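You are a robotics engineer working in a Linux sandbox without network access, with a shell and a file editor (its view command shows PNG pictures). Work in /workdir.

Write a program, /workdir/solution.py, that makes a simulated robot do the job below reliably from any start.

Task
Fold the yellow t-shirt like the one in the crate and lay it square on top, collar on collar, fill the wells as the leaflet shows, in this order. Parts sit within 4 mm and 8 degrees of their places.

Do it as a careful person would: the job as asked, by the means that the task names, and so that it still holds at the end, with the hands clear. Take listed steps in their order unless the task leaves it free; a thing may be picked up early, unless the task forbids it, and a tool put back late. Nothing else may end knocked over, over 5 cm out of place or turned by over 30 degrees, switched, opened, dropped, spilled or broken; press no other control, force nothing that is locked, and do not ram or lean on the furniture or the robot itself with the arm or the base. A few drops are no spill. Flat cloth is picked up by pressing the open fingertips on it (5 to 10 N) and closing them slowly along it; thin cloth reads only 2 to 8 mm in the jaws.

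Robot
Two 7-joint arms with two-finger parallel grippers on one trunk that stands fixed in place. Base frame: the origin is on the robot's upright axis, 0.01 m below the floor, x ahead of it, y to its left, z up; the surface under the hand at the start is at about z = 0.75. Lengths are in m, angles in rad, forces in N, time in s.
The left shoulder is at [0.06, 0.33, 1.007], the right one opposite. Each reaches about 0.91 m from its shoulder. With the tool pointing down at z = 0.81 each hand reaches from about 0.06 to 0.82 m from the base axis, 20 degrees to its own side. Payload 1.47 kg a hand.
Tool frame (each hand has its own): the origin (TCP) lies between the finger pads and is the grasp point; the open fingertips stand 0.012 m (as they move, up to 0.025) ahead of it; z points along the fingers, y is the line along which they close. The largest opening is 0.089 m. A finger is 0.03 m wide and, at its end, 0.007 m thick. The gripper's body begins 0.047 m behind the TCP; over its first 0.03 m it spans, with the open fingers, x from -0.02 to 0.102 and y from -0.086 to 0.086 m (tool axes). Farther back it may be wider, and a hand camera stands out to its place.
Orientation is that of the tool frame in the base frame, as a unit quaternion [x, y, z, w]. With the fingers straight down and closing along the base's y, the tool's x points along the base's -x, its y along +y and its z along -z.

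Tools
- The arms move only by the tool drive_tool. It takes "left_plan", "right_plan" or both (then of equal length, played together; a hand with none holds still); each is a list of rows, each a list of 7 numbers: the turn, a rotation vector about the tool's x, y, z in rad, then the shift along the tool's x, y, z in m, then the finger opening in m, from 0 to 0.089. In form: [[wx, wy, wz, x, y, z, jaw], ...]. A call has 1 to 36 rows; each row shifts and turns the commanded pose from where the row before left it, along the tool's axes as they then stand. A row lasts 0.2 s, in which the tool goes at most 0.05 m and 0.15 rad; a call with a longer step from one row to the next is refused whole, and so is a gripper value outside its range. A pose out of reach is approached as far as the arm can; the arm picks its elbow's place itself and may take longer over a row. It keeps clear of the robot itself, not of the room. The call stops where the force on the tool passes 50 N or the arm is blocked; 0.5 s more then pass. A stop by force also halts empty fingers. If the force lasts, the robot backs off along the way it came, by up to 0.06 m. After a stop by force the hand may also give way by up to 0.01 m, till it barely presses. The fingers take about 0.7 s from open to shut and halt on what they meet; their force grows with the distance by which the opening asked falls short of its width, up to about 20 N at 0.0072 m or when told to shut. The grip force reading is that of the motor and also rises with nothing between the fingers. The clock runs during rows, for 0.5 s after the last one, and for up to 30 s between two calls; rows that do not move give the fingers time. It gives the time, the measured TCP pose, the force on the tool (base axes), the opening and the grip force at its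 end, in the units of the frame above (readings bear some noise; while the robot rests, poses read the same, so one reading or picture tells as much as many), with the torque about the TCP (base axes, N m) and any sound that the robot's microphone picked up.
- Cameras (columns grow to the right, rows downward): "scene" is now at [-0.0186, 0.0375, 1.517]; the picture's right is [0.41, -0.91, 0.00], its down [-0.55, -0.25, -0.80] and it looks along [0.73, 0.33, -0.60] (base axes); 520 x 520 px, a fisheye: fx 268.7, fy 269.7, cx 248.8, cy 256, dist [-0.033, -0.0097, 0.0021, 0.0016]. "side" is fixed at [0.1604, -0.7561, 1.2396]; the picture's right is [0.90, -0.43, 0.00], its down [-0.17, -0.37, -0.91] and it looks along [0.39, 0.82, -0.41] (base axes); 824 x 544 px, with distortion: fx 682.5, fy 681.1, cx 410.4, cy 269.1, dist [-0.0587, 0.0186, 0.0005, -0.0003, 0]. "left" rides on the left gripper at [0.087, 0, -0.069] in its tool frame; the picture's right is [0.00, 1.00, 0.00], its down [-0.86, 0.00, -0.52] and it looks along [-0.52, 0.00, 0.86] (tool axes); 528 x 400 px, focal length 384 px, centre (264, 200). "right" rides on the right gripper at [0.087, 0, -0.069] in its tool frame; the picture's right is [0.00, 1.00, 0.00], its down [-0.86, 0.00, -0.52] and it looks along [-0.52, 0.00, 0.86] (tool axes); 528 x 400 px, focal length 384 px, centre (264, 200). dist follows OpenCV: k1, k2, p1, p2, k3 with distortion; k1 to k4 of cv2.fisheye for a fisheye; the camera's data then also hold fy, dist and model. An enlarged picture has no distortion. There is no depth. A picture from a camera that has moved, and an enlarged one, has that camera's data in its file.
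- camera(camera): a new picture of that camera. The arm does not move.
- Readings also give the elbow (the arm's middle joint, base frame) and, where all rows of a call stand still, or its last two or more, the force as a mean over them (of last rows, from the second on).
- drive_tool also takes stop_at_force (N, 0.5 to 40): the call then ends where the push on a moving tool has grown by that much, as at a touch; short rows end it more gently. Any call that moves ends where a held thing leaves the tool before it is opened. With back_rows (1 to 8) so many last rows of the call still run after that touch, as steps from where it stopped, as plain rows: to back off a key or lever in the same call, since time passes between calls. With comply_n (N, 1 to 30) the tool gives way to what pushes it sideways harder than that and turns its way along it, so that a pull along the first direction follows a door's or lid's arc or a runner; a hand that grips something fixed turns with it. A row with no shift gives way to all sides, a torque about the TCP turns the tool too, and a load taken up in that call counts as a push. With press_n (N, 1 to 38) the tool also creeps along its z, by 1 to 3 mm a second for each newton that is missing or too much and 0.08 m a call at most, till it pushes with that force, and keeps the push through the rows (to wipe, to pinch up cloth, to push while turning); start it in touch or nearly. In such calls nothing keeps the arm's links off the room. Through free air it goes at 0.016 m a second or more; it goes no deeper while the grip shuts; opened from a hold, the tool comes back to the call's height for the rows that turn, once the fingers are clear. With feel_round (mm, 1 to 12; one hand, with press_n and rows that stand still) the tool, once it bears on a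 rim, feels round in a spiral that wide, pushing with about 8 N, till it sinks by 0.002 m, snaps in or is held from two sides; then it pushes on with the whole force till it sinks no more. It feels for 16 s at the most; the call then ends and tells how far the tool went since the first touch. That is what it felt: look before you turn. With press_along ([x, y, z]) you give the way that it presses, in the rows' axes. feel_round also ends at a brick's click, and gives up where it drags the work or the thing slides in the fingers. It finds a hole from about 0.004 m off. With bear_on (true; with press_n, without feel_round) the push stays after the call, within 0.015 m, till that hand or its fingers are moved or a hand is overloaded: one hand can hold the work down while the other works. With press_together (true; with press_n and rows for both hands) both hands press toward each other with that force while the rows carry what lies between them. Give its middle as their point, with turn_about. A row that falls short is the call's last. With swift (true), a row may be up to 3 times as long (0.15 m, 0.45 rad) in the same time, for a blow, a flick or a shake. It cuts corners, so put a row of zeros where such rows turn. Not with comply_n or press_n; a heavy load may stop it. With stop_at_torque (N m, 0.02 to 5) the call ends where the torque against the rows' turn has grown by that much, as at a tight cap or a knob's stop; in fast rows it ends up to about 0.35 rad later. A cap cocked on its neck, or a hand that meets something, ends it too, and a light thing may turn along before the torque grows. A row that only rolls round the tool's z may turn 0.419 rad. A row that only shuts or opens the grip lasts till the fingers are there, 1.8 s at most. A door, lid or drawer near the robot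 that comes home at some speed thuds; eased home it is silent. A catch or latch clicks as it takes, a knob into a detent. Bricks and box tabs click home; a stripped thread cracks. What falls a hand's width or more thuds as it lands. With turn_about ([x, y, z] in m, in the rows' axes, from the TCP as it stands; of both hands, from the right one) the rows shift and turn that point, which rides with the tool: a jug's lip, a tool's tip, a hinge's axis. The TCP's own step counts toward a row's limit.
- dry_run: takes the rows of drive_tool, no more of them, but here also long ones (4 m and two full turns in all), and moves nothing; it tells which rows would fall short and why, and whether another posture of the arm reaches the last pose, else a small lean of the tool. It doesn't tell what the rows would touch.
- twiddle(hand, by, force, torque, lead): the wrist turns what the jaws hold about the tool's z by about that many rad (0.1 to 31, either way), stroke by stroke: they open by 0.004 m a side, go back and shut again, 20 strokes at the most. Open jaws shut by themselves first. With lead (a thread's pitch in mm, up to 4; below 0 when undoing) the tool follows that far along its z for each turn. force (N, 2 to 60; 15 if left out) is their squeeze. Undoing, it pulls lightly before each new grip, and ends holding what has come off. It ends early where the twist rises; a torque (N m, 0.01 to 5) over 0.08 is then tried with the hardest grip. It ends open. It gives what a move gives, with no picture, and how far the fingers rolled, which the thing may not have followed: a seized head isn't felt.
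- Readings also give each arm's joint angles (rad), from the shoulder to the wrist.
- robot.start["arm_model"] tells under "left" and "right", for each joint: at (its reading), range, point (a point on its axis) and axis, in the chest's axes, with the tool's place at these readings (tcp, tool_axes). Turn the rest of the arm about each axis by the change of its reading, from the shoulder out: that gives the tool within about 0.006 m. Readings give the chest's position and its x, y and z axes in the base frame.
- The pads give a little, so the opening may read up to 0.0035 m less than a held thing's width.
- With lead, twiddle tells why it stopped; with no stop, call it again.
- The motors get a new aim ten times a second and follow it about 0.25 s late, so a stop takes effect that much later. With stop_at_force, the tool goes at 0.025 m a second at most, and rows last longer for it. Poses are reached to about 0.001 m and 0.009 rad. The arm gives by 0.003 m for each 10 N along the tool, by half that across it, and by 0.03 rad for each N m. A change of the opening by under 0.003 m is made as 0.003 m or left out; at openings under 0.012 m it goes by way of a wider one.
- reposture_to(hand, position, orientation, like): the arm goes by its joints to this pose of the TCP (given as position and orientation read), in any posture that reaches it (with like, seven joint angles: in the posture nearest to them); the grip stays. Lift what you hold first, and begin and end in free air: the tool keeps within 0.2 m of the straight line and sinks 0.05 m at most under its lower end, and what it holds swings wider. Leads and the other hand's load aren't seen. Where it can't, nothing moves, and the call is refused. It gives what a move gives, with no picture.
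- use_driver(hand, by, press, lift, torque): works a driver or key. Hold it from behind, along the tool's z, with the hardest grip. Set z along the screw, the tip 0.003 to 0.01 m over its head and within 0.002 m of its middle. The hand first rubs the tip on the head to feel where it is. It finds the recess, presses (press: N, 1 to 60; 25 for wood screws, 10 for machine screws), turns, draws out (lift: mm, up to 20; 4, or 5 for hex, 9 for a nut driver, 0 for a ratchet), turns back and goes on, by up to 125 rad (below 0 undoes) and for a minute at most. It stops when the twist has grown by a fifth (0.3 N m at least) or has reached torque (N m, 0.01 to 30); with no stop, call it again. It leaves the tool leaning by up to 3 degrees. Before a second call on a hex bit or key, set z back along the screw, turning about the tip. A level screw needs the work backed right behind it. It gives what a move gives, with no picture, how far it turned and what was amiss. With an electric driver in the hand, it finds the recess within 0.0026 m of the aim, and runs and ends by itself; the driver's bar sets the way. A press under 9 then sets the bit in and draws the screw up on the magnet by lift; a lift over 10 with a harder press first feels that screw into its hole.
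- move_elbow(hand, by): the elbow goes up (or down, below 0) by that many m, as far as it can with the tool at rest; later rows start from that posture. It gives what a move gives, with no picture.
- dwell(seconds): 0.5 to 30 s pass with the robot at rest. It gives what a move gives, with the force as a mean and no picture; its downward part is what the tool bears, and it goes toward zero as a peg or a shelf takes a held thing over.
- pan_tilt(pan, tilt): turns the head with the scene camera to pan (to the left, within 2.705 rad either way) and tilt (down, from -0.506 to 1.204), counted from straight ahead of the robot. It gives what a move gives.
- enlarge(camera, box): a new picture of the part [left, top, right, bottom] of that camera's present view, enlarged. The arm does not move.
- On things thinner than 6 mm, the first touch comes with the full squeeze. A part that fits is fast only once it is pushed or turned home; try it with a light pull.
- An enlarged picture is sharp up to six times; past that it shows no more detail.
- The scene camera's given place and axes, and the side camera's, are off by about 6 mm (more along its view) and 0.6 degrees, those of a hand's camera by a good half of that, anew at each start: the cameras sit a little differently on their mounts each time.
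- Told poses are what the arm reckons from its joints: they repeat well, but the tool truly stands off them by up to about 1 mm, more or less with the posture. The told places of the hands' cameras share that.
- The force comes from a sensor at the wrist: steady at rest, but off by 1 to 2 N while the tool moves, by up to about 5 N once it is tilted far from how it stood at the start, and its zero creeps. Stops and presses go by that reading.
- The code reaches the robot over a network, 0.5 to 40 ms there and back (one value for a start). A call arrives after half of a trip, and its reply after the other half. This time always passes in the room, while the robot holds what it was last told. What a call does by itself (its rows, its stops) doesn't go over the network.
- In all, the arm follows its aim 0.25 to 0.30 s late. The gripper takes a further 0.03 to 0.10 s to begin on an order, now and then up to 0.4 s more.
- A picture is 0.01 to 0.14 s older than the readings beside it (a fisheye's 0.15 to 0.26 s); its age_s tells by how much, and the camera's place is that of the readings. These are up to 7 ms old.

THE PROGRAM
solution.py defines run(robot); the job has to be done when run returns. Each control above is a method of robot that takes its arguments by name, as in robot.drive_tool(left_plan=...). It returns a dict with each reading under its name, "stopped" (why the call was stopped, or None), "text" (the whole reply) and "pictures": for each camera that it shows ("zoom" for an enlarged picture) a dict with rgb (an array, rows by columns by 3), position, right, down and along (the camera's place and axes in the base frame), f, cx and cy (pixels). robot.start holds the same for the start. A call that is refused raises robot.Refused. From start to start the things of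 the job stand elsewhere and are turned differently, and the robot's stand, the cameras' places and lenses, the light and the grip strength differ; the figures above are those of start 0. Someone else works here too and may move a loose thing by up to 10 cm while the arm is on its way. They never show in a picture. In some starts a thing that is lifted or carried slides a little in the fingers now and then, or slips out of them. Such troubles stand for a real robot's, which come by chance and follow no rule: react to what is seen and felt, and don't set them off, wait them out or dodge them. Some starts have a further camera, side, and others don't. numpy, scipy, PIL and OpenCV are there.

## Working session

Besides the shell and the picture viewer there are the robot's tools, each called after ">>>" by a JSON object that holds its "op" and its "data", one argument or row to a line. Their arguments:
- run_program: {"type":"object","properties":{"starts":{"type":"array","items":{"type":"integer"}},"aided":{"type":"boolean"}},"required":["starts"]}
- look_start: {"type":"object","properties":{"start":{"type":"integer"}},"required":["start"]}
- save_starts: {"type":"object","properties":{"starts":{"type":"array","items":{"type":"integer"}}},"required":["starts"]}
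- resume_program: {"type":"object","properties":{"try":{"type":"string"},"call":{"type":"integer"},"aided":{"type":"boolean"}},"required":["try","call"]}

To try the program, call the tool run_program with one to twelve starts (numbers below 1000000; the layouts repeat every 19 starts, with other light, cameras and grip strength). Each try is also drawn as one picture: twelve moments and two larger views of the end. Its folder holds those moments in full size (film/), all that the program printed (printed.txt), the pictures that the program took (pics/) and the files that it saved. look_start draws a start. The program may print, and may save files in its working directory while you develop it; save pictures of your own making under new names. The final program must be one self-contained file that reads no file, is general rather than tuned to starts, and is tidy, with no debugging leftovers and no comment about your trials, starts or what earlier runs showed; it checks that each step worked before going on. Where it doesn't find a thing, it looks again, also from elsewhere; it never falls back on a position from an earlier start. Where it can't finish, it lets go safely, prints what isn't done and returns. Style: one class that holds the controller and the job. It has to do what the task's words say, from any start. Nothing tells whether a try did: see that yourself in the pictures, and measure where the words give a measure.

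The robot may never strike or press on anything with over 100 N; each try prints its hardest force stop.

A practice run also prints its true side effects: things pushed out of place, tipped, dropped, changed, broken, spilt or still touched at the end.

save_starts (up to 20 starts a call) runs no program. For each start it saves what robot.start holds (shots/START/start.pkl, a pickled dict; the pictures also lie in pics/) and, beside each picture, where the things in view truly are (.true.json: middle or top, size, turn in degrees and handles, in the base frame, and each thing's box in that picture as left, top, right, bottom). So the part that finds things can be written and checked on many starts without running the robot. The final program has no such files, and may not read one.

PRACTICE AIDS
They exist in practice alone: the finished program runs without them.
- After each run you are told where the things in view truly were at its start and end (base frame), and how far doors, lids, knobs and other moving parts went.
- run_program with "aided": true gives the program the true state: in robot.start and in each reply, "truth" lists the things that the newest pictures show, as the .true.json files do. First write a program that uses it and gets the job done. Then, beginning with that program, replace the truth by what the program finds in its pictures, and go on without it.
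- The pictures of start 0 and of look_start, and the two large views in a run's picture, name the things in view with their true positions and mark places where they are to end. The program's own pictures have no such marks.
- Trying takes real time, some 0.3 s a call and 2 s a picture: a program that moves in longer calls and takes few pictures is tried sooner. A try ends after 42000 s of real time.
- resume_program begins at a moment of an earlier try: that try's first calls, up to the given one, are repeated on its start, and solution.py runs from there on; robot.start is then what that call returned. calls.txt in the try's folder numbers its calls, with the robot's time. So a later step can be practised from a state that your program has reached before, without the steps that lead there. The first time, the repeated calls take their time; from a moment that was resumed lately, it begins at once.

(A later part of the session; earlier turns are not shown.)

```bash
cd /workdir && cat src/00_head.py src/05_util.py src/06_shapes.py src/10_motion.py
```

```text
"""Pack a gift crate: fold a t-shirt onto the one in the crate, then stand four parts in their wells."""
from collections import namedtuple
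from itertools import cycle, islice, product

import cv2
import numpy as np
from scipy.ndimage import binary_fill_holes, maximum_filter1d
from scipy.optimize import least_squares, minimize
from scipy.spatial.transform import Rotation

HANDS = ('left', 'right')
SIDE = dict(left=1, right=-1)
OUTWARD = dict(left=np.pi / 2, right=-np.pi / 2)     # headings of the tools with their cameras apart
UP = np.array([0.0, 0.0, 1.0])
WIDE = 0.089                                # largest opening of the jaws
LENS = np.array([0.087, 0.0, -0.069])       # hand camera in the tool frame
LENS_TILT = 0.543                           # lean of the tool at which its camera looks straight down
WRIST = 0.247                               # from the wrist to the TCP
WRIST_REACH = 0.632                         # usable distance from shoulder to wrist

CRATE = (0.0, 0.0, 0.311, 0.371)            # shapes in the crate's frame: x away from the robot, y to the left
CRATE_INSIDE = (0.0, 0.0, 0.295, 0.355)
RIM, STRIP, FLOOR = 0.036, 0.027, 0.008     # heights of the crate's rim, the top of its wells and its floor
PILE, PILE_TOP = (-0.003, 0.05, 0.244, 0.215), 0.029
HEM = 0.470                                 # depth on the bench at which the spread shirt has its hem
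CELL = 0.002                                # grid on which cloth is mapped

# In the leaflet's order: footprint, outline of the top, height, colour of the side, and the well.
Part = namedtuple('Part', 'size top height colour well')
PARTS = {'coffee tin': Part((0.052,), (0.052,), 0.095, 'red', (-0.1085, -0.1306, 0.054)),
         'honey jar': Part((0.044,), (0.0385,), 0.065, 'amber', (-0.036, -0.1306, 0.046)),
         'nut tin': Part((0.056,), (0.056,), 0.056, 'blue', (0.0362, -0.1306, 0.058)),
         'soap carton': Part((0.05, 0.028), (0.05, 0.028), 0.07, 'white', (0.1093, -0.1306, 0.052, 0.03))}

# The left half of the shirt's outline when it lies flat, from the middle of its hem, with the collar toward the robot.
SHIRT = np.array([(0, 0), (0, 0.175), (-0.283, 0.17), (-0.27, 0.207), (-0.36, 0.265), (-0.472, 0.053), (-0.458, 0)])




def unit(v):
    v = np.asarray(v, float)
    return v / max(np.linalg.norm(v), 1e-9)


def norm(v):
    return np.linalg.norm(v, axis=-1)


def heading(v):
    return float(np.arctan2(v[1], v[0]))


def ray(angle):
    return np.stack([np.cos(angle), np.sin(angle)], -1)


def wrap(angle, period=2 * np.pi):
    return (angle + period / 2) % period - period / 2


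def at(xy, z):
    """Points of the plane, set at height z."""
    xy = np.asarray(xy, float)
    return np.concatenate([xy, np.broadcast_to(np.asarray(z, float)[..., None], xy.shape[:-1] + (1,))], -1)


def outward(frame, points):
    """Points given in a plane frame (x, y, turn), in the frame around it."""
    c, s = ray(frame[2])
    return np.asarray(points, float) @ np.array([[c, s], [-s, c]]) + frame[:2]


def inward(frame, points):
    c, s = ray(frame[2])
    return (np.asarray(points, float) - frame[:2]) @ np.array([[c, -s], [s, c]])


def tilt(lean, toward):
    """The turn that swings something pointing down toward the given heading."""
    return Rotation.from_rotvec(lean * np.array([np.sin(toward), -np.cos(toward), 0.0]))


def tool(yaw, lean=0.0):
    """Fingers down with the camera side toward yaw, then swung that way by lean."""
    return tilt(lean, yaw) * Rotation.from_euler('xz', [np.pi, yaw])


def grid(low, high, cell):
    """Points of a rectangle of the plane, as an array of x by y by 2."""
    return np.stack(np.meshgrid(*[np.arange(a, b, cell) for a, b in zip(low, high)], indexing='ij'), -1)


def disc(radius):
    return cv2.getStructuringElement(cv2.MORPH_ELLIPSE, (2 * radius + 1,) * 2)


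def blobs(mask):
    """The connected pieces of a mask, largest first."""
    count, labels, stats, _ = cv2.connectedComponentsWithStats(mask.astype(np.uint8))
    return [labels == i for i in sorted(range(1, count), key=lambda i: -stats[i, cv2.CC_STAT_AREA])[:12]]


def colours(rgb):
    """Masks of the colours that matter here. In the sun, yellow is clipped in red and green."""
    r, g, b = np.moveaxis(rgb.astype(np.float32) + 4, -1, 0)
    return dict(yellow=((b < 0.68 * g) & (g > 0.72 * r) & (g < 1.06 * r) & (g > 35)) | ((g > 250) & (b < 0.85 * g)),
                red=(r > 1.45 * g) & (r > 1.45 * b) & (g < 1.3 * b) & (r > 35),
                amber=(b < 0.72 * g) & (g < 1.02 * r) & (r > 35),
                green=(g > 1.06 * r) & (g > 1.2 * b) & (g > 35),
                blue=(b > 1.3 * r) & (b > 1.1 * g) & (b > 25),
                white=(b > 0.78 * r) & (b < 1.3 * r) & (g > 60))


def outline(*shapes):
    """Points and normals' headings along circles (x, y, diameter) and rectangles (x, y, length, width)."""
    points, normals = [], []
    for x, y, *size in shapes:
        if len(size) == 1:
            angles = np.linspace(0, 2 * np.pi, 48, endpoint=False)
            points.append([x, y] + size[0] / 2 * ray(angles))
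        else:
            angles = np.repeat(np.arange(4) * np.pi / 2, 12)
            along = np.tile(np.linspace(-0.88, 0.88, 12), 4)[:, None] * ray(angles + np.pi / 2)
            points.append([x, y] + (ray(angles) + along) * size / 2)
        normals.append(angles)
    return np.concatenate(points), np.concatenate(normals)


def beyond(frame, size, points):
    """How far points lie outside a circle or rectangle of this size; below 0 inside it."""
    points = inward(frame, points)
    if len(size) == 1:
        return norm(points) - size[0] / 2
    out = abs(points) - np.divide(size, 2)
    return norm(np.maximum(out, 0)) + np.minimum(out.max(-1), 0)




class Packer:
    """Controller and job. Once the bench is found, x runs from its front edge to the back,
    y from the crate's left wall to the left and z from its top upward."""

    def __init__(self, robot):
        self.robot = robot
        self.last = robot.start
        self.model = robot.start.get('arm_model')
        self.origin = np.array([0.0, 0.0, 0.745])
        self.axes = Rotation.identity()
        self.jaw = {h: WIDE for h in HANDS}
        self.holding = set()
        self.parked = set(HANDS)
        self.mount = {h: np.zeros(6) for h in HANDS}
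        self.crate = None
        self.berths = []
        self.line = self.fold_line = None
        self.bench = grid([-0.02, -0.3], [0.6, 0.82], CELL)
        self.shots = []
        self.cloth = None
        self.parts = {}
        self.done = []

    # ------------------------------------------------------------------ moving

    def note(self, *words):
        print('[%.0f]' % self.last['time'], *[np.round(w, 4) if isinstance(w, (np.ndarray, float, np.floating)) else w for w in words], flush=True)

    def local(self, point):
        return self.axes.inv().apply(np.asarray(point, float) - self.origin)

    def pose(self, h):
        return self.local(self.last[h + '_position']), self.axes.inv() * Rotation.from_quat(self.last[h + '_orientation'])

    def width(self, h):
        return self.last[h + '_grip_width']

    def load(self, h):
        return self.last[h + '_wrist_force'][2]

    def shoulder(self, h):
        return self.local([0.06, 0.33 if h == 'left' else -0.33, 1.007])

    def bearing(self, h, point):
        return heading(np.asarray(point)[:2] - self.shoulder(h)[:2])

    def distance(self, h, point):
        return float(norm(np.asarray(point)[:2] - self.shoulder(h)[:2]))

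    def stretch(self, h, p, R):
        """How far the wrist is from the shoulder with the tool at this pose."""
        z = R.apply(UP)
        v = p - WRIST * z - self.shoulder(h)
        return float(np.hypot(v @ z, norm(v - (v @ z) * z) - 0.076))

    @staticmethod
    def tip(jaw):
        """How far the fingertips stand ahead of the TCP at this opening."""
        return np.sqrt(0.055 ** 2 - (jaw / 2 - 0.009) ** 2) - 0.030

    def fingertips(self, h):
        p, R = self.pose(h)
        return p + R.apply(UP * self.tip(self.jaw[h]))

    def tips_at(self, xy, z, R, jaw):
        """The way point that has the fingertips over xy, their lowest corner at height z."""
        low = abs(R.apply([0.015, 0, 0])[2]) + abs(R.apply([0, jaw / 2 + 0.004, 0])[2])
        return at(xy, z + low) - R.apply(UP * self.tip(jaw)), R, jaw

    def over(self, h, xy, z, yaw, jaw=0.0, lean=0.0, cant=0.0):
        """Like tips_at, with the tool leaning from or toward the shoulder as much as the reach asks for."""
        yaw = np.clip(yaw, self.bearing(h, xy) - 2.8, self.bearing(h, xy) + 2.8)
        for lean in np.arange(lean - 4 * max(0.0, 0.27 - self.distance(h, xy)), 1.7, 0.03):
            way = self.tips_at(xy, z, tilt(lean, self.bearing(h, xy)) * tool(yaw, cant), jaw)
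            if self.stretch(h, *way[:2]) < WRIST_REACH - 0.006 or lean > 1.0 + 2.5 * z:
                break
        return way

    def yaw(self, h):
        """Heading of the tool's camera side, counted so that it lies within the wrist's turn."""
        p, R = self.pose(h)
        return self.yaw_of(h, p, R)

    def yaw_of(self, h, p, R):
        q = R.as_quat()
        return self.bearing(h, p) + wrap(2 * np.arctan2(q[1], q[0]) - self.bearing(h, p))

    def rows(self, ways, step, turn):
        """Rows of drive_tool that lead through way points (position, orientation, opening)."""
        now = {h: (*self.pose(h), self.jaw[h]) for h in ways}
        rows = {h: [] for h in ways}
        for goals in zip(*ways.values()):
            goals = dict(zip(ways, goals))
            spin = {h: (now[h][1].inv() * goals[h][1]).as_rotvec() for h in ways}
            n = int(max(max(norm(goals[h][0] - now[h][0]) / step, norm(spin[h]) / turn) for h in ways)) + 1
            for h in ways:
                (p, R, jaw), (q, _, opening) = now[h], goals[h]
                for i in range(n):
                    shift = (R * Rotation.from_rotvec(spin[h] * i / n)).inv().apply((q - p) / n)
                    gap = np.clip(jaw + (opening - jaw) * (i + 1) / n, 0, WIDE)
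                    rows[h].append([float(x) for x in (*spin[h] / n, *shift, gap)])
            now = goals
        return rows

    def move(self, ways, step=0.048, rest=0, slack=0.02, **options):
        """Drive through way points, {hand: [way, ...]}. Tells whether a stop that was asked for ended it.
        Raises RuntimeError where something held is lost, or the arm is stopped otherwise or falls short."""
        swift = step > 0.05
        if swift:
            options['swift'] = True
        rows = self.rows(ways, step, 0.4 if swift else 0.148)
        for h in ways:
            rows[h] += [[0.0] * 6 + rows[h][-1][6:]] * rest
        for first in range(0, len(rows[h]), 36):
            plans = {h + '_plan': rows[h][first:first + 36] for h in ways}
            self.last = self.robot.drive_tool(**plans, **options)
            self.jaw.update({h: plans[h + '_plan'][-1][6] for h in ways})
            why = self.last['stopped']
            if not why:
                continue
            if 'left the tool' in why and not self.holding & set(ways):
                return self.move({h: w[-1:] for h, w in ways.items()}, step, rest, slack, **options)
            if 'asked' in why:
                return True
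            raise RuntimeError(why)
        if not all(self.arrived(h, ways[h][-1]) for h in ways):
            self.last = self.robot.dwell(seconds=0.5)
        for h in ways:
            if norm(self.pose(h)[0] - ways[h][-1][0]) > slack:
                self.note('SHORT', h, ways[h][-1][0], self.pose(h)[0], self.last[h + '_joint angles'])
                raise RuntimeError('the %s arm falls short' % h)
        return False

    def go(self, h, *ways, **options):
        return self.move({h: list(ways)}, **options)

    def shifted(self, h, by, jaw=None):
        p, R = self.pose(h)
        return p + by, R, self.jaw[h] if jaw is None else jaw

    def arrived(self, h, way, within=0.004):
        p, R = self.pose(h)
        return norm(p - way[0]) < within and (R.inv() * way[1]).magnitude() < 0.06

    def posture(self, h, way):
        """Joint angles that reach a way point with the elbow up and the forearm hardly rolled."""
        arm = self.model[h]
        goal = self.axes.apply(way[0]) + self.origin - self.last['chest position']

        def misses(angles):
            p, R = np.array(arm['tcp']), Rotation.from_matrix(np.transpose(arm['tool_axes']))
            for point, axis, by in reversed(list(zip(arm['point'], arm['axis'], angles - arm['at']))):
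                turn = Rotation.from_rotvec(by * unit(axis))
                p, R = point + turn.apply(p - point), turn * R
            return [*p - goal, *0.3 * ((self.axes * way[1]).inv() * R).as_rotvec(), 0.01 * angles[2], 0.006 * angles[4]]

        swing, roll = heading(goal - arm['point'][0]), self.bearing(h, way[0]) - self.yaw_of(h, *way[:2])
        guess = [-SIDE[h] * swing, 0.2, 0, 1.6, 0, 0.8, -SIDE[h] * np.clip(roll, -3, 3)]
        return least_squares(misses, guess, bounds=np.transpose(arm['range']), max_nfev=15).x

    def swing(self, h, way):
        """Go toward a way point by the joints wherever a straight move would twist the arm out of its posture."""
        now, like = self.last[h + '_joint angles'], self.posture(h, way)
        if (min(abs(now[1]), abs(like[1])) > 0.25 and now[1] * like[1] > 0
                and max(abs(now[k] - like[k]) for k in (2, 4)) < 0.9 and abs(now[6] - like[6]) < 4):
            return
        try:
            self.last = self.robot.reposture_to(hand=h, position=(self.axes.apply(way[0]) + self.origin).tolist(),
                                                orientation=(self.axes * way[1]).as_quat().tolist(), like=like.tolist())
        except self.robot.Refused as e:
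            self.note('REFUSED', h, e, now, like)
            return
        if self.last['stopped']:
            raise RuntimeError(self.last['stopped'])

    def travel(self, goals, clear=0.17, slack=0.008):
        """Take hands through free air to {hand: way}: up to a clear height, across, and down.
        A hand that has nothing to do is first put aside."""
        for h in set(HANDS) - set(goals) - self.parked - self.holding:
            self.park(h)
        self.parked -= set(goals)
        self.glide(goals, clear)
        if slack < np.inf and not all(self.arrived(h, goal) for h, goal in goals.items()):
            self.move({h: [goal] for h, goal in goals.items()}, rest=1, slack=slack)

    def glide(self, goals, clear=0.17):
        low = {h: [self.shifted(h, UP * (clear - self.pose(h)[0][2]))] for h in goals if self.pose(h)[0][2] < clear - 0.01}
        if low:
            self.move(low, 0.1, slack=0.05)
        ways = {}
        for h, (q, S, jaw) in goals.items():
            top = at(q[:2], max(q[2], clear))
            self.swing(h, (at(q[:2], max(q[2], 0.18)), S))
            p, R = self.pose(h)
            a, b = self.yaw(h), self.yaw_of(h, q, S)
            leans = [(X * tool(y).inv()).as_rotvec() for X, y in ((R, a), (S, b))]
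            middle = Rotation.from_rotvec(np.mean(leans, 0)) * tool((a + b) / 2)
            ways[h] = [((p + top) / 2, middle, jaw), (top, S, jaw), (q, S, jaw)]
        self.move(ways, 0.13, slack=np.inf)

    def rest_pose(self, h):
        out = SIDE[h] * 0.5 - self.axes.as_rotvec()[2]
        return at(self.shoulder(h)[:2] + 0.36 * ray(out), 0.33), tool(out, 0.2), WIDE

    def park(self, *hands):
        self.glide({h: self.rest_pose(h) for h in hands})
        self.parked |= set(hands)

    # ------------------------------------------------------------------ pictures

    def picture(self, h):
        """A picture of a hand's camera, with what is needed to project into it."""
        shot = self.robot.camera(camera=h)['pictures'][h]
        return dict(hand=h, rgb=np.ascontiguousarray(shot['rgb']), f=shot['f'], position=np.array(shot['position']),
                    centre=np.array([shot['cx'], shot['cy']]) - 0.5,
                    axes=np.array([shot['right'], shot['down'], shot['along']]).T)

    def camera(self, shot):
        """Place and axes of a picture's camera, corrected for how it sits on its mount."""
        mount = self.mount[shot['hand']]
        axes = self.axes.inv().as_matrix() @ shot['axes'] @ Rotation.from_rotvec(mount[3:]).as_matrix()
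        return self.local(shot['position'] + shot['axes'] @ mount[:3]), axes

    def project(self, shot, points):
        eye, axes = self.camera(shot)
        v = (points - eye) @ axes
        return (shot['f'] * v[..., :2] / np.maximum(v[..., 2:], 1e-3) + shot['centre']).astype(np.float32)

    def sight(self, shot, pixels):
        """The camera's place and the directions in which it sees these pixels."""
        eye, axes = self.camera(shot)
        v = at((pixels - shot['centre']) / shot['f'], 1.0) @ axes.T
        return eye, v / norm(v)[..., None]

    @staticmethod
    def unhidden(shot):
        """1 where the open fingers do not cover the picture."""
        seen = np.ones(shot['rgb'].shape[:2], np.float32)
        finger = np.array([[1.2, 0.8], [1.2, 0.6], [0.60, 0.10], [0.38, 0.10], [0.30, 0.34], [0.36, 0.8]])
        for side in (1, -1):
            cv2.fillPoly(seen, [(finger * [side, 1] * shot['f'] + shot['centre']).astype(np.int32)], 0)
        return seen

    def sample(self, shot, image, points):
        """What an image made from this picture holds at a 2-D array of points."""
        return cv2.remap(image, self.project(shot, points), None, cv2.INTER_LINEAR)

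    def view_pose(self, h, point, distance, yaw, slant):
        """The pose that looks at a point from as near to this slant as the arm allows."""
        for slant in sorted(np.arange(-0.3, 1.2, 0.02), key=lambda s: abs(s - slant)):
            swing = tilt(slant, self.bearing(h, point))
            R = swing * tool(yaw, LENS_TILT)
            p = point + swing.apply(UP * distance) - R.apply(LENS)
            ahead = (p - R.apply(UP * WRIST) - self.shoulder(h))[:2] @ ray(self.bearing(h, point))
            if ahead > 0.16 and self.stretch(h, p, R) < WRIST_REACH - 0.015:
                break
        return p, R, WIDE

    def look(self, h, xy, distance, turn=0.0, slant=0.0, z=0.0):
        """Take a picture of a place, the camera's side turned by so much from straight away from the shoulder."""
        way = self.view_pose(h, at(xy, z), distance, self.bearing(h, xy) + turn, slant)
        self.travel({h: way}, slack=np.inf)
        self.go(h, self.shifted(h, 0))
        return self.picture(h)

    def nearer(self, xy):
        return min(HANDS, key=lambda h: self.distance(h, xy))
```

```bash
cd /workdir && cat src/20_see.py src/22_cal.py src/24_fit.py src/40_clothsee.py
```

```text
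    # ------------------------------------------------------------------ finding the bench, the crate and the parts

    def find_crate(self, shots, guess, span, turn, cell):
        levels = {RIM: outline(CRATE, CRATE_INSIDE), STRIP: outline(*(part.well for part in PARTS.values()))}
        return next(self.matches(shots, levels, guess, span, np.arange(-turn, turn + 1e-6, 8 * cell), cell))

    def search(self):
        """Look round with both hands until the crate shows. Gives its rough frame."""
        for h, bearings in (('right', (0.3, -0.3)), ('left', (-0.4, 0.1)), ('right', (0.8, -0.9)), ('left', (0.7, -0.9))):
            for bearing in bearings:
                middle = self.shoulder(h)[:2] + 0.64 * ray(bearing)
                frame, score = self.find_crate([self.look(h, middle, 0.64, slant=0.3)], at(middle, 0.0), 0.35, 1.1, 0.003)
                if 0.17 < score < 0.4:
                    frame, score = self.find_crate([self.look(h, frame[:2], 0.6, slant=0.2)], frame, 0.1, 0.3, 0.003)
                if score > 0.3:
                    return frame
            self.park(h)
        raise RuntimeError('the crate is nowhere in sight')

    def find_front_edge(self, shots):
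        """A frame on the bench's front edge, with x across it."""
        along = np.arange(-0.45, 0.45, 0.003)
        line = np.stack([0 * along, along], -1), 0 * along
        return next(self.matches(shots, {0.0: line}, np.zeros(3), (0.07, 0.002), np.arange(-0.1, 0.1, 0.004), 0.002))

    def rebase(self, frame, z=0.0):
        self.origin = self.origin + self.axes.apply(at(frame[:2], z))
        self.axes = self.axes * Rotation.from_euler('z', frame[2])

    def survey(self):
        """Find the crate, calibrate both hand cameras and set the bench frame."""
        self.park(*HANDS)
        crate = self.search()
        self.rebase(at(outward(crate, [-0.28, CRATE[3] / 2]), crate[2]))
        self.park(*HANDS)
        shots, heights = [], []
        for h in HANDS:
            aim = np.array([0.16, np.clip(self.shoulder(h)[1], -0.27, 0.3)])
            views = [self.look(h, aim + offset, *view) for offset, *view in (
                ((0, 0), 0.58, 0, 0), ((0, 0.13), 0.45, 1.4, 0.1), ((0, 0), 0.3, 1.4, 0),
                ((0.1, 0), 0.45, 0, 0.45), ((0, 0), 0.3, -1.4, 0), ((0, -0.13), 0.45, -1.4, 0.1))]
            heights.append(self.calibrate(h, views, aim))
            shots += views
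            self.park(h)
        self.rebase(np.zeros(3), np.mean(heights))
        edge, score = self.find_front_edge(shots)
        if score < 0.25:
            raise RuntimeError("the bench's edge does not show")
        self.rebase(edge)
        self.crate = np.array([0.28, -CRATE[3] / 2, 0.0])
        self.locate_crate()

    def locate_crate(self):
        h = self.nearer(self.crate)
        for turn, span in ((0.0, 0.12), (0.7, 0.3), (-0.7, 0.3)):
            shot = self.look(h, self.crate[:2] - [0.03, 0], 0.55, turn)
            frame, score = self.find_crate([shot], self.crate, span, 0.5, 0.003)
            if score > 0.25:
                self.crate = self.find_crate([shot], frame, 0.012, 0.024, 0.001)[0]
                return
        raise RuntimeError('the crate is no longer in sight')

    def take_stock(self):
        """Find on the bench all parts that are not yet in their wells."""
        self.parts = {name: self.well(name) for name in PARTS if name in self.done}
        for x, ys in ((0.1, (-0.45, -0.25, -0.05, 0.15)), (0.32, (-0.52, -0.44)), (0.2, (0.15, 0.35, 0.55)),
                      (0.04, (-0.55, -0.35, -0.15, 0.05))):
            if len(self.parts) < len(PARTS):
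                shots = [self.look(self.nearer((x, y)), (x, y), 0.45, slant=0.3) for y in ys]
                for name in set(PARTS) - set(self.parts):
                    frame = self.find_part(name, shots, [x + 0.06, np.mean(ys)], (0.2, np.ptp(ys) / 2 + 0.15))
                    if frame is not None:
                        self.parts[name] = frame

    def triangulate(self, shots, pixels, valid, slack):
        """Where features (pixels per picture) lie, and by what angles their lines of sight miss them."""
        eyes, lines = map(np.array, zip(*(self.sight(s, p) for s, p in zip(shots, pixels))))
        eyes = eyes + slack
        across = (np.eye(3) - lines[..., None] * lines[..., None, :]) * valid[..., None, None]
        points = np.linalg.solve(across.sum(0), np.einsum('snij,sj->ni', across, eyes)[..., None])[..., 0]
        away = points - eyes[:, None]
        return points, np.einsum('snij,snj->sni', across, away / norm(away)[..., None])[valid]

    def calibrate(self, h, shots, middle):
        """Work out how a hand's camera sits on its mount. Gives the height at which it sees the bench top."""
        cell = 0.0012
        XY = grid(middle - 0.3, middle + 0.3, cell)
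        maps, seen = [], []
        for shot in shots:
            grey = np.log(self.sample(shot, shot['rgb'], at(XY, 0.01)).sum(-1, dtype=np.float32) + 30)
            grey = cv2.GaussianBlur(grey, (0, 0), 1.0) - cv2.GaussianBlur(grey, (0, 0), 5)
            grey /= np.sqrt(cv2.GaussianBlur(grey ** 2, (0, 0), 8)) + 0.01
            maps.append(np.clip(128 + 50 * grey, 0, 255).astype(np.uint8))
            seen.append(cv2.erode((self.sample(shot, self.unhidden(shot), at(XY, 0.01)) > 0.99).astype(np.uint8), disc(16)))
        first = cv2.goodFeaturesToTrack(maps[0], 700, 0.02, 10, mask=seen[0], blockSize=11)
        tracks, valid = [], []
        for image, shown in zip(maps, seen):
            there, found, error = cv2.calcOpticalFlowPyrLK(maps[0], image, first, None, winSize=(23, 23), maxLevel=2)
            back = cv2.calcOpticalFlowPyrLK(image, maps[0], there, None, winSize=(23, 23), maxLevel=2)[0]
            shown = cv2.remap(shown, there, None, cv2.INTER_NEAREST)
            valid.append(((found > 0) & (shown > 0) & (error < 22) & (norm(back - first) < 0.4))[:, 0])
            tracks.append(XY[0, 0] + cell * there[:, 0, ::-1])
        keep = np.sum(valid, 0) >= 3
        if keep.sum() < 25:
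            raise RuntimeError('the %s camera shows too little detail' % h)
        valid = np.array(valid)[:, keep]
        pixels = [self.project(shot, at(track[keep], 0.01)) for shot, track in zip(shots, tracks)]
        scatter = np.array([0.003, 0.003, 0.007] + [0.006] * 3 + [0.0008] * 3 * len(shots))

        def scene(x):
            self.mount[h], slack = np.split(x * scatter, [6])
            return self.triangulate(shots, pixels, valid, slack.reshape(-1, 3))

        best = least_squares(lambda x: np.append(scene(x)[1] / 0.0007, x), 0 * scatter, loss='soft_l1', f_scale=1.5).x
        heights = scene(best)[0][:, 2]
        crowd = (abs(heights - heights[:, None]) < 0.002).sum(1)
        lowest = heights[crowd > 0.5 * crowd.max()].min()
        return np.median(heights[abs(heights - lowest - 0.001) < 0.004])

    def edge_map(self, shots, XY, z):
        """The edges that the pictures show at height z, as vectors at twice their angle."""
        total, count = 0.0, 0.0
        for shot in shots:
            image = cv2.GaussianBlur(shot['rgb'].astype(np.float32), (0, 0), 0.5)
            image = cv2.GaussianBlur(np.log(self.sample(shot, image, at(XY, z)) + 25), (0, 0), 0.7)
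            edge = ((np.gradient(image, axis=0) + 1j * np.gradient(image, axis=1)) ** 2).mean(-1)
            seen = cv2.erode(self.sample(shot, self.unhidden(shot), at(XY, z)), disc(3)) > 0.99
            total = total + seen * edge / (abs(edge) + 0.06 * np.sqrt(abs(edge)) + 1e-9)
            count = count + seen
        return np.dstack([total.real, total.imag]).astype(np.float32) / np.maximum(count, 1, dtype=np.float32)[..., None]

    def matches(self, shots, levels, guess, span, turns=(0.0,), cell=0.001):
        """Frames near guess in which outlines, {height: outline}, lie on edges, best first, with scores up to 1."""
        extent = int(max(norm(points).max() for points, _ in levels.values()) / cell) + 2
        reach = (extent + 4) * cell + np.asarray(span)
        XY = grid(guess[:2] - reach, guess[:2] + reach, cell)
        levels = [(self.edge_map(shots, XY, z), *shape) for z, shape in levels.items()]

        def everywhere(turn, edges, points, normals):
            kernel = np.zeros((2 * extent + 1, 2 * extent + 1, 2), np.float32)
            index = np.round(outward(np.array([extent, extent, turn]), points / cell)).astype(int)
            np.add.at(kernel, tuple(index.T), ray(2 * (normals + turn)) / len(points))
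            return sum(cv2.filter2D(edges[..., k], -1, kernel[..., k], borderType=cv2.BORDER_CONSTANT) for k in (0, 1))

        def around(places, turn, edges, points, normals):
            index = (places[:, None] + outward(np.array([0, 0, turn]), points) - XY[0, 0]) / cell
            found = cv2.remap(edges, index[..., ::-1].astype(np.float32), None, cv2.INTER_CUBIC)
            return (found * ray(2 * (normals + turn))).sum(-1).mean(-1)

        table = np.array([np.mean([everywhere(guess[2] + turn, *level) for level in levels], 0) for turn in turns])
        table[:, (abs(XY - guess[:2]) > span).any(-1)] = -1
        while table.max() > -1:
            k, i, j = np.unravel_index(table.argmax(), table.shape)
            table[:, norm(XY - XY[i, j]) < 0.012] = -1
            places = XY[i, j] + grid([-1.5, -1.5], [1.6, 1.6], 0.15).reshape(-1, 2) * cell
            fine = guess[2] + turns[k] + (np.linspace(-1, 1, 15) * (turns[1] - turns[0]) if len(turns) > 1 else np.zeros(1))
            scores = np.array([np.mean([around(places, turn, *level) for level in levels], 0) for turn in fine])
            k, i = np.unravel_index(scores.argmax(), scores.shape)
            yield np.array([*places[i], fine[k]]), scores.max()

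    def find_part(self, name, shots, near, span, base=0.0, trusting=False):
        """The frame in which the pictures show a part standing at height base, or None.
        Trusting, the outline of its top is enough; else its colour has to show too."""
        part = PARTS[name]
        top, (side, normals) = outline((0, 0, *part.top)), outline((0, 0, *part.size))
        turns = np.arange(0, np.pi, 0.1) if len(part.size) > 1 else (0.0,)
        best, found = 0.45 if len(part.size) > 1 else 0.28, None
        for frame, score in islice(self.matches(shots, {base + part.height: top}, at(near, 0.0), span, turns), 12):
            if trusting:
                self.note('top', name, score)
                return frame if score > 0.4 else None
            walls, lids, rings = [], [], []
            for shot in shots:
                facing = ray(normals + frame[2]) @ unit(self.camera(shot)[0] - at(frame[:2], part.height))[:2] > 0.12
                foot = outward(frame, side[facing])
                walls += [self.pixels(shot, at(foot, base + share * part.height)) for share in (0.35, 0.55, 0.75)]
                lids += [self.pixels(shot, at(outward(frame, top[0] * k), base + part.height)) for k in (0.3, 0.6, 0.8)]
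                rings += [self.pixels(shot, at(outward(frame, top[0] * 1.35), base + part.height))]
            walls, lids, rings = map(np.concatenate, (walls, lids, rings))
            sides = lids if part.colour in ('white', 'amber') else walls
            if len(sides) < 10 or len(lids) < 100:
                continue
            brighter = (rings.sum(-1) < np.percentile(lids.sum(-1), 15)).mean()
            merit = score * min(1.0, colours(sides)[part.colour].mean() / (0.95 if sides is lids else 0.4)) * (0.5 + 0.5 * brighter)
            if merit > best:
                best, found = merit, frame
        return found

    def pixels(self, shot, points):
        """The colours of those of the points that a picture shows."""
        if not len(points):
            return np.zeros((0, 3))
        shown = self.sample(shot, self.unhidden(shot), points[None])[0] > 0.99
        return self.sample(shot, shot['rgb'], points[None])[0, shown].astype(float)

    # ------------------------------------------------------------------ seeing the shirt

    def cloth_in(self, shots, XY, z):
        """Mask of the largest piece of shirt that the pictures show on a grid at height z."""
        votes, count = 0.0, 0.0
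        for shot in shots:
            tint = colours(cv2.GaussianBlur(shot['rgb'], (0, 0), 0.8))
            seen = self.sample(shot, self.unhidden(shot), at(XY, z)) > 0.99
            votes = votes + seen * self.sample(shot, tint['yellow'].astype(np.float32), at(XY, z))
            count = count + seen
        mask = (votes > 0.6 * count) & (XY[..., 0] > 0)
        mask &= beyond(self.crate, CRATE[2:], XY) > 0.012 if z < PILE_TOP else True
        pieces = blobs(cv2.morphologyEx(mask.astype(np.uint8), cv2.MORPH_OPEN, disc(1)))
        if not pieces or pieces[0].sum() * CELL ** 2 < 0.012:
            raise RuntimeError('the shirt is nowhere in sight')
        return binary_fill_holes(pieces[0])

    def observe(self, middle, distance=0.6):
        """Map the shirt on the bench from two sides. Gives the points that it covers."""
        aims = [np.add(middle, [0, side * 0.2 * distance]) for side in (1, -1)]
        self.shots = [self.look('left', aim, distance, -self.bearing('left', aim)) for aim in aims]
        self.cloth = self.cloth_in(self.shots, self.bench, 0.005)
        return self.bench[self.cloth]

    def print_shows(self, point):
        """Whether the head sees the shirt's print near a point."""
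        point = self.axes.apply(point) + self.origin
        way = point - [0, 0, 1.52]
        self.robot.pan_tilt(pan=heading(way), tilt=float(np.arctan2(-way[2], norm(way[:2]))))
        shot = self.robot.enlarge(camera='scene', box=[205, 205, 305, 305])['pictures']['zoom']
        v = np.array([shot['right'], shot['down'], shot['along']]) @ (point - shot['position'])
        tint = colours(cv2.GaussianBlur(shot['rgb'], (0, 0), 1.5))
        near = norm((np.argwhere(tint['red'] | tint['green'])[:, ::-1] - [shot['cx'], shot['cy']]) * v[2] / shot['f'] - v[:2]) < 0.07
        self.note('print', near.sum() * (v[2] / shot['f']) ** 2 * 1e4)
        return near.sum() * (v[2] / shot['f']) ** 2 > 0.0001

    def face_up(self):
        """Whether the last pictures show the print on the shirt."""
        red = [self.sample(shot, colours(shot['rgb'])['red'].astype(np.uint8), at(self.bench, 0.005)) for shot in self.shots]
        return np.max(red, 0)[self.cloth].sum() * CELL ** 2 > 0.0007

    def overhang(self):
        """How far the cloth in the crate reaches beyond the pile's far, left, near and right edge."""
        pile, z = self.pile(), PILE_TOP + 0.012
        h = self.nearer(pile)
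        self.shots = [self.look(h, pile[:2], 0.45, turn, 0.0, z) for turn in (0.6, -0.6)]
        XY = grid([-0.22, -0.22], [0.22, 0.22], CELL)
        votes = []
        for shot in self.shots:
            r, g, b = np.moveaxis(np.log(cv2.GaussianBlur(self.sample(shot, shot['rgb'], at(outward(pile, XY), z)), (0, 0), 1) + 4.0), -1, 0)
            tint = 2.5 * g - 1.5 * r - b
            votes.append(tint > np.median(tint[norm(XY) < 0.09]) - 0.25)
        cloth = XY[blobs(cv2.morphologyEx(np.any(votes, 0).astype(np.uint8), cv2.MORPH_OPEN, disc(2)))[0]]
        return np.concatenate([cloth.max(0), -cloth.min(0)]) - np.tile(PILE[2:], 2) / 2

    def find_hem(self, limit):
        """The frame of the strip's hem, as the hands see it beyond a depth while they hold the shoulders over it."""
        self.shots = [self.picture(h) for h in HANDS]
        mask = 0
        for shot in self.shots:
            yellow = colours(cv2.GaussianBlur(shot['rgb'], (0, 0), 1.5))['yellow'].astype(np.uint8)
            fingers = (np.array([[-0.1, 0.08], [0.1, 1.0]]) * shot['f'] + shot['centre']).astype(int)
            mask = mask | self.sample(shot, cv2.rectangle(yellow, *fingers.tolist(), 0, -1), at(self.bench, 0.012))
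        mask &= (self.bench[..., 0] > limit) & (beyond(self.crate, CRATE[2:], self.bench) > 0.012)
        pieces = [piece for piece in blobs(cv2.morphologyEx(mask, cv2.MORPH_OPEN, disc(4))) if piece.sum() * CELL ** 2 > 0.0005]
        if not pieces:
            raise RuntimeError('the hem does not show')
        cloth = self.bench[np.any(pieces, 0)]
        ys = cloth[:, 1].mean() + np.linspace(-0.05, 0.05, 11)
        slope = np.polyfit(ys, [np.max(cloth[:, 0] * (abs(cloth[:, 1] - y) < 0.005)) for y in ys], 1)[0]
        frame = at(cloth.mean(0), np.clip(-0.7 * slope, -0.25, 0.25))
        x, y = inward(frame, cloth).T
        end = np.percentile(x, 98)
        return at(outward(frame, [end, np.percentile(y[x > end - 0.05], [1, 99]).mean()]), frame[2])

    def outside(self, points):
        """How far points lie outside the shirt as it was last mapped; below 0 inside it."""
        out, inside = (cv2.distanceTransform(m.astype(np.uint8), cv2.DIST_L2, 5) for m in (~self.cloth, self.cloth))
        index = ((points - self.bench[0, 0]) / CELL).astype(np.float32)
        return CELL * cv2.remap(out - inside, index[None, :, ::-1], None, cv2.INTER_LINEAR, borderMode=cv2.BORDER_REPLICATE)[0]

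    def fit_shirt(self):
        """The frame of the spread shirt, and how far its body and its top are from lying flat."""
        half = np.concatenate([np.linspace(a, b, int(norm(b - a) / 0.01), endpoint=False) for a, b in zip(SHIRT, SHIRT[1:])])
        edge = np.concatenate([half, half * [1, -1]])
        body = edge[:, 0] > -0.24
        cloth = self.bench[self.cloth]
        hem = np.percentile(cloth[:, 0], 99)
        start = np.array([hem, cloth[cloth[:, 0] > hem - 0.2, 1].mean(), 0.0])
        frame = least_squares(lambda x: self.outside(outward(start + x - 1, edge[body])), np.ones(3),
                              loss='soft_l1', f_scale=0.003, diff_step=0.003).x - 1 + start
        off = abs(self.outside(outward(frame, edge)))
        return frame, np.percentile(off[body], 95), np.percentile(off[~body], 90)

    @staticmethod
    def corner(cloth, tip, inset):
        """Where and with what heading of the tool to pinch a corner of the cloth."""
        out = unit(tip - cloth[norm(cloth - tip) < 0.05].mean(0))
        return tip - inset * out, wrap(heading(out) + np.pi / 2, np.pi)

    @staticmethod
    def loose_end(cloth):
        """Where and how to pinch the end that sticks farthest out of a heap."""
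        out = cloth - cloth.mean(0)
        tip = cloth[np.argmax(norm(out) + 0.3 * out[:, 1])]
        lobe = norm(cloth - tip) < 0.06
        way = ray(heading(out[lobe & (norm(out) > norm(out[lobe]).max() - 0.024)].mean(0)) - 0.06)
        return cloth.mean(0) + way * ((out[lobe] @ way).max() - 0.013), wrap(heading(way) + np.pi / 2, np.pi)

    def fan_tips(self, cloth):
        """Where and how to pinch the apex of the fanned shirt and the end of its nearest long lobe."""
        apex = cloth[cloth[:, 1].argmax()]
        away, angle = norm(cloth - apex), np.arctan2(cloth[:, 0] - apex[0], apex[1] - cloth[:, 1])
        angles = np.arange(-1.2, 1.2, 0.01)
        reach = np.array([away[abs(angle - a) < 0.01].max(initial=0) for a in angles])
        long = np.minimum(np.where(reach == maximum_filter1d(reach, 9), 0.45, 0.495), away.max() - 0.035)
        cuff = cloth[np.argmax(away * (angle < angles[np.argmax(reach > long)] + 0.07))]
        return dict(left=self.corner(cloth, apex, 0.008), right=self.corner(cloth, cuff, 0.008))

    @staticmethod
    def box(cloth):
        """Frame and size of the smallest rectangle round the cloth that lies roughly along the bench's axes."""
        boxes = []
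        for turn in np.arange(-0.5, 0.5, 0.01):
            low, high = np.percentile(inward(np.array([0, 0, turn]), cloth), [0.5, 99.5], axis=0)
            boxes.append((np.prod(high - low), turn, outward(np.array([0, 0, turn]), (low + high) / 2), high - low))
        _, turn, middle, size = min(boxes)
        return at(middle, turn), size
```

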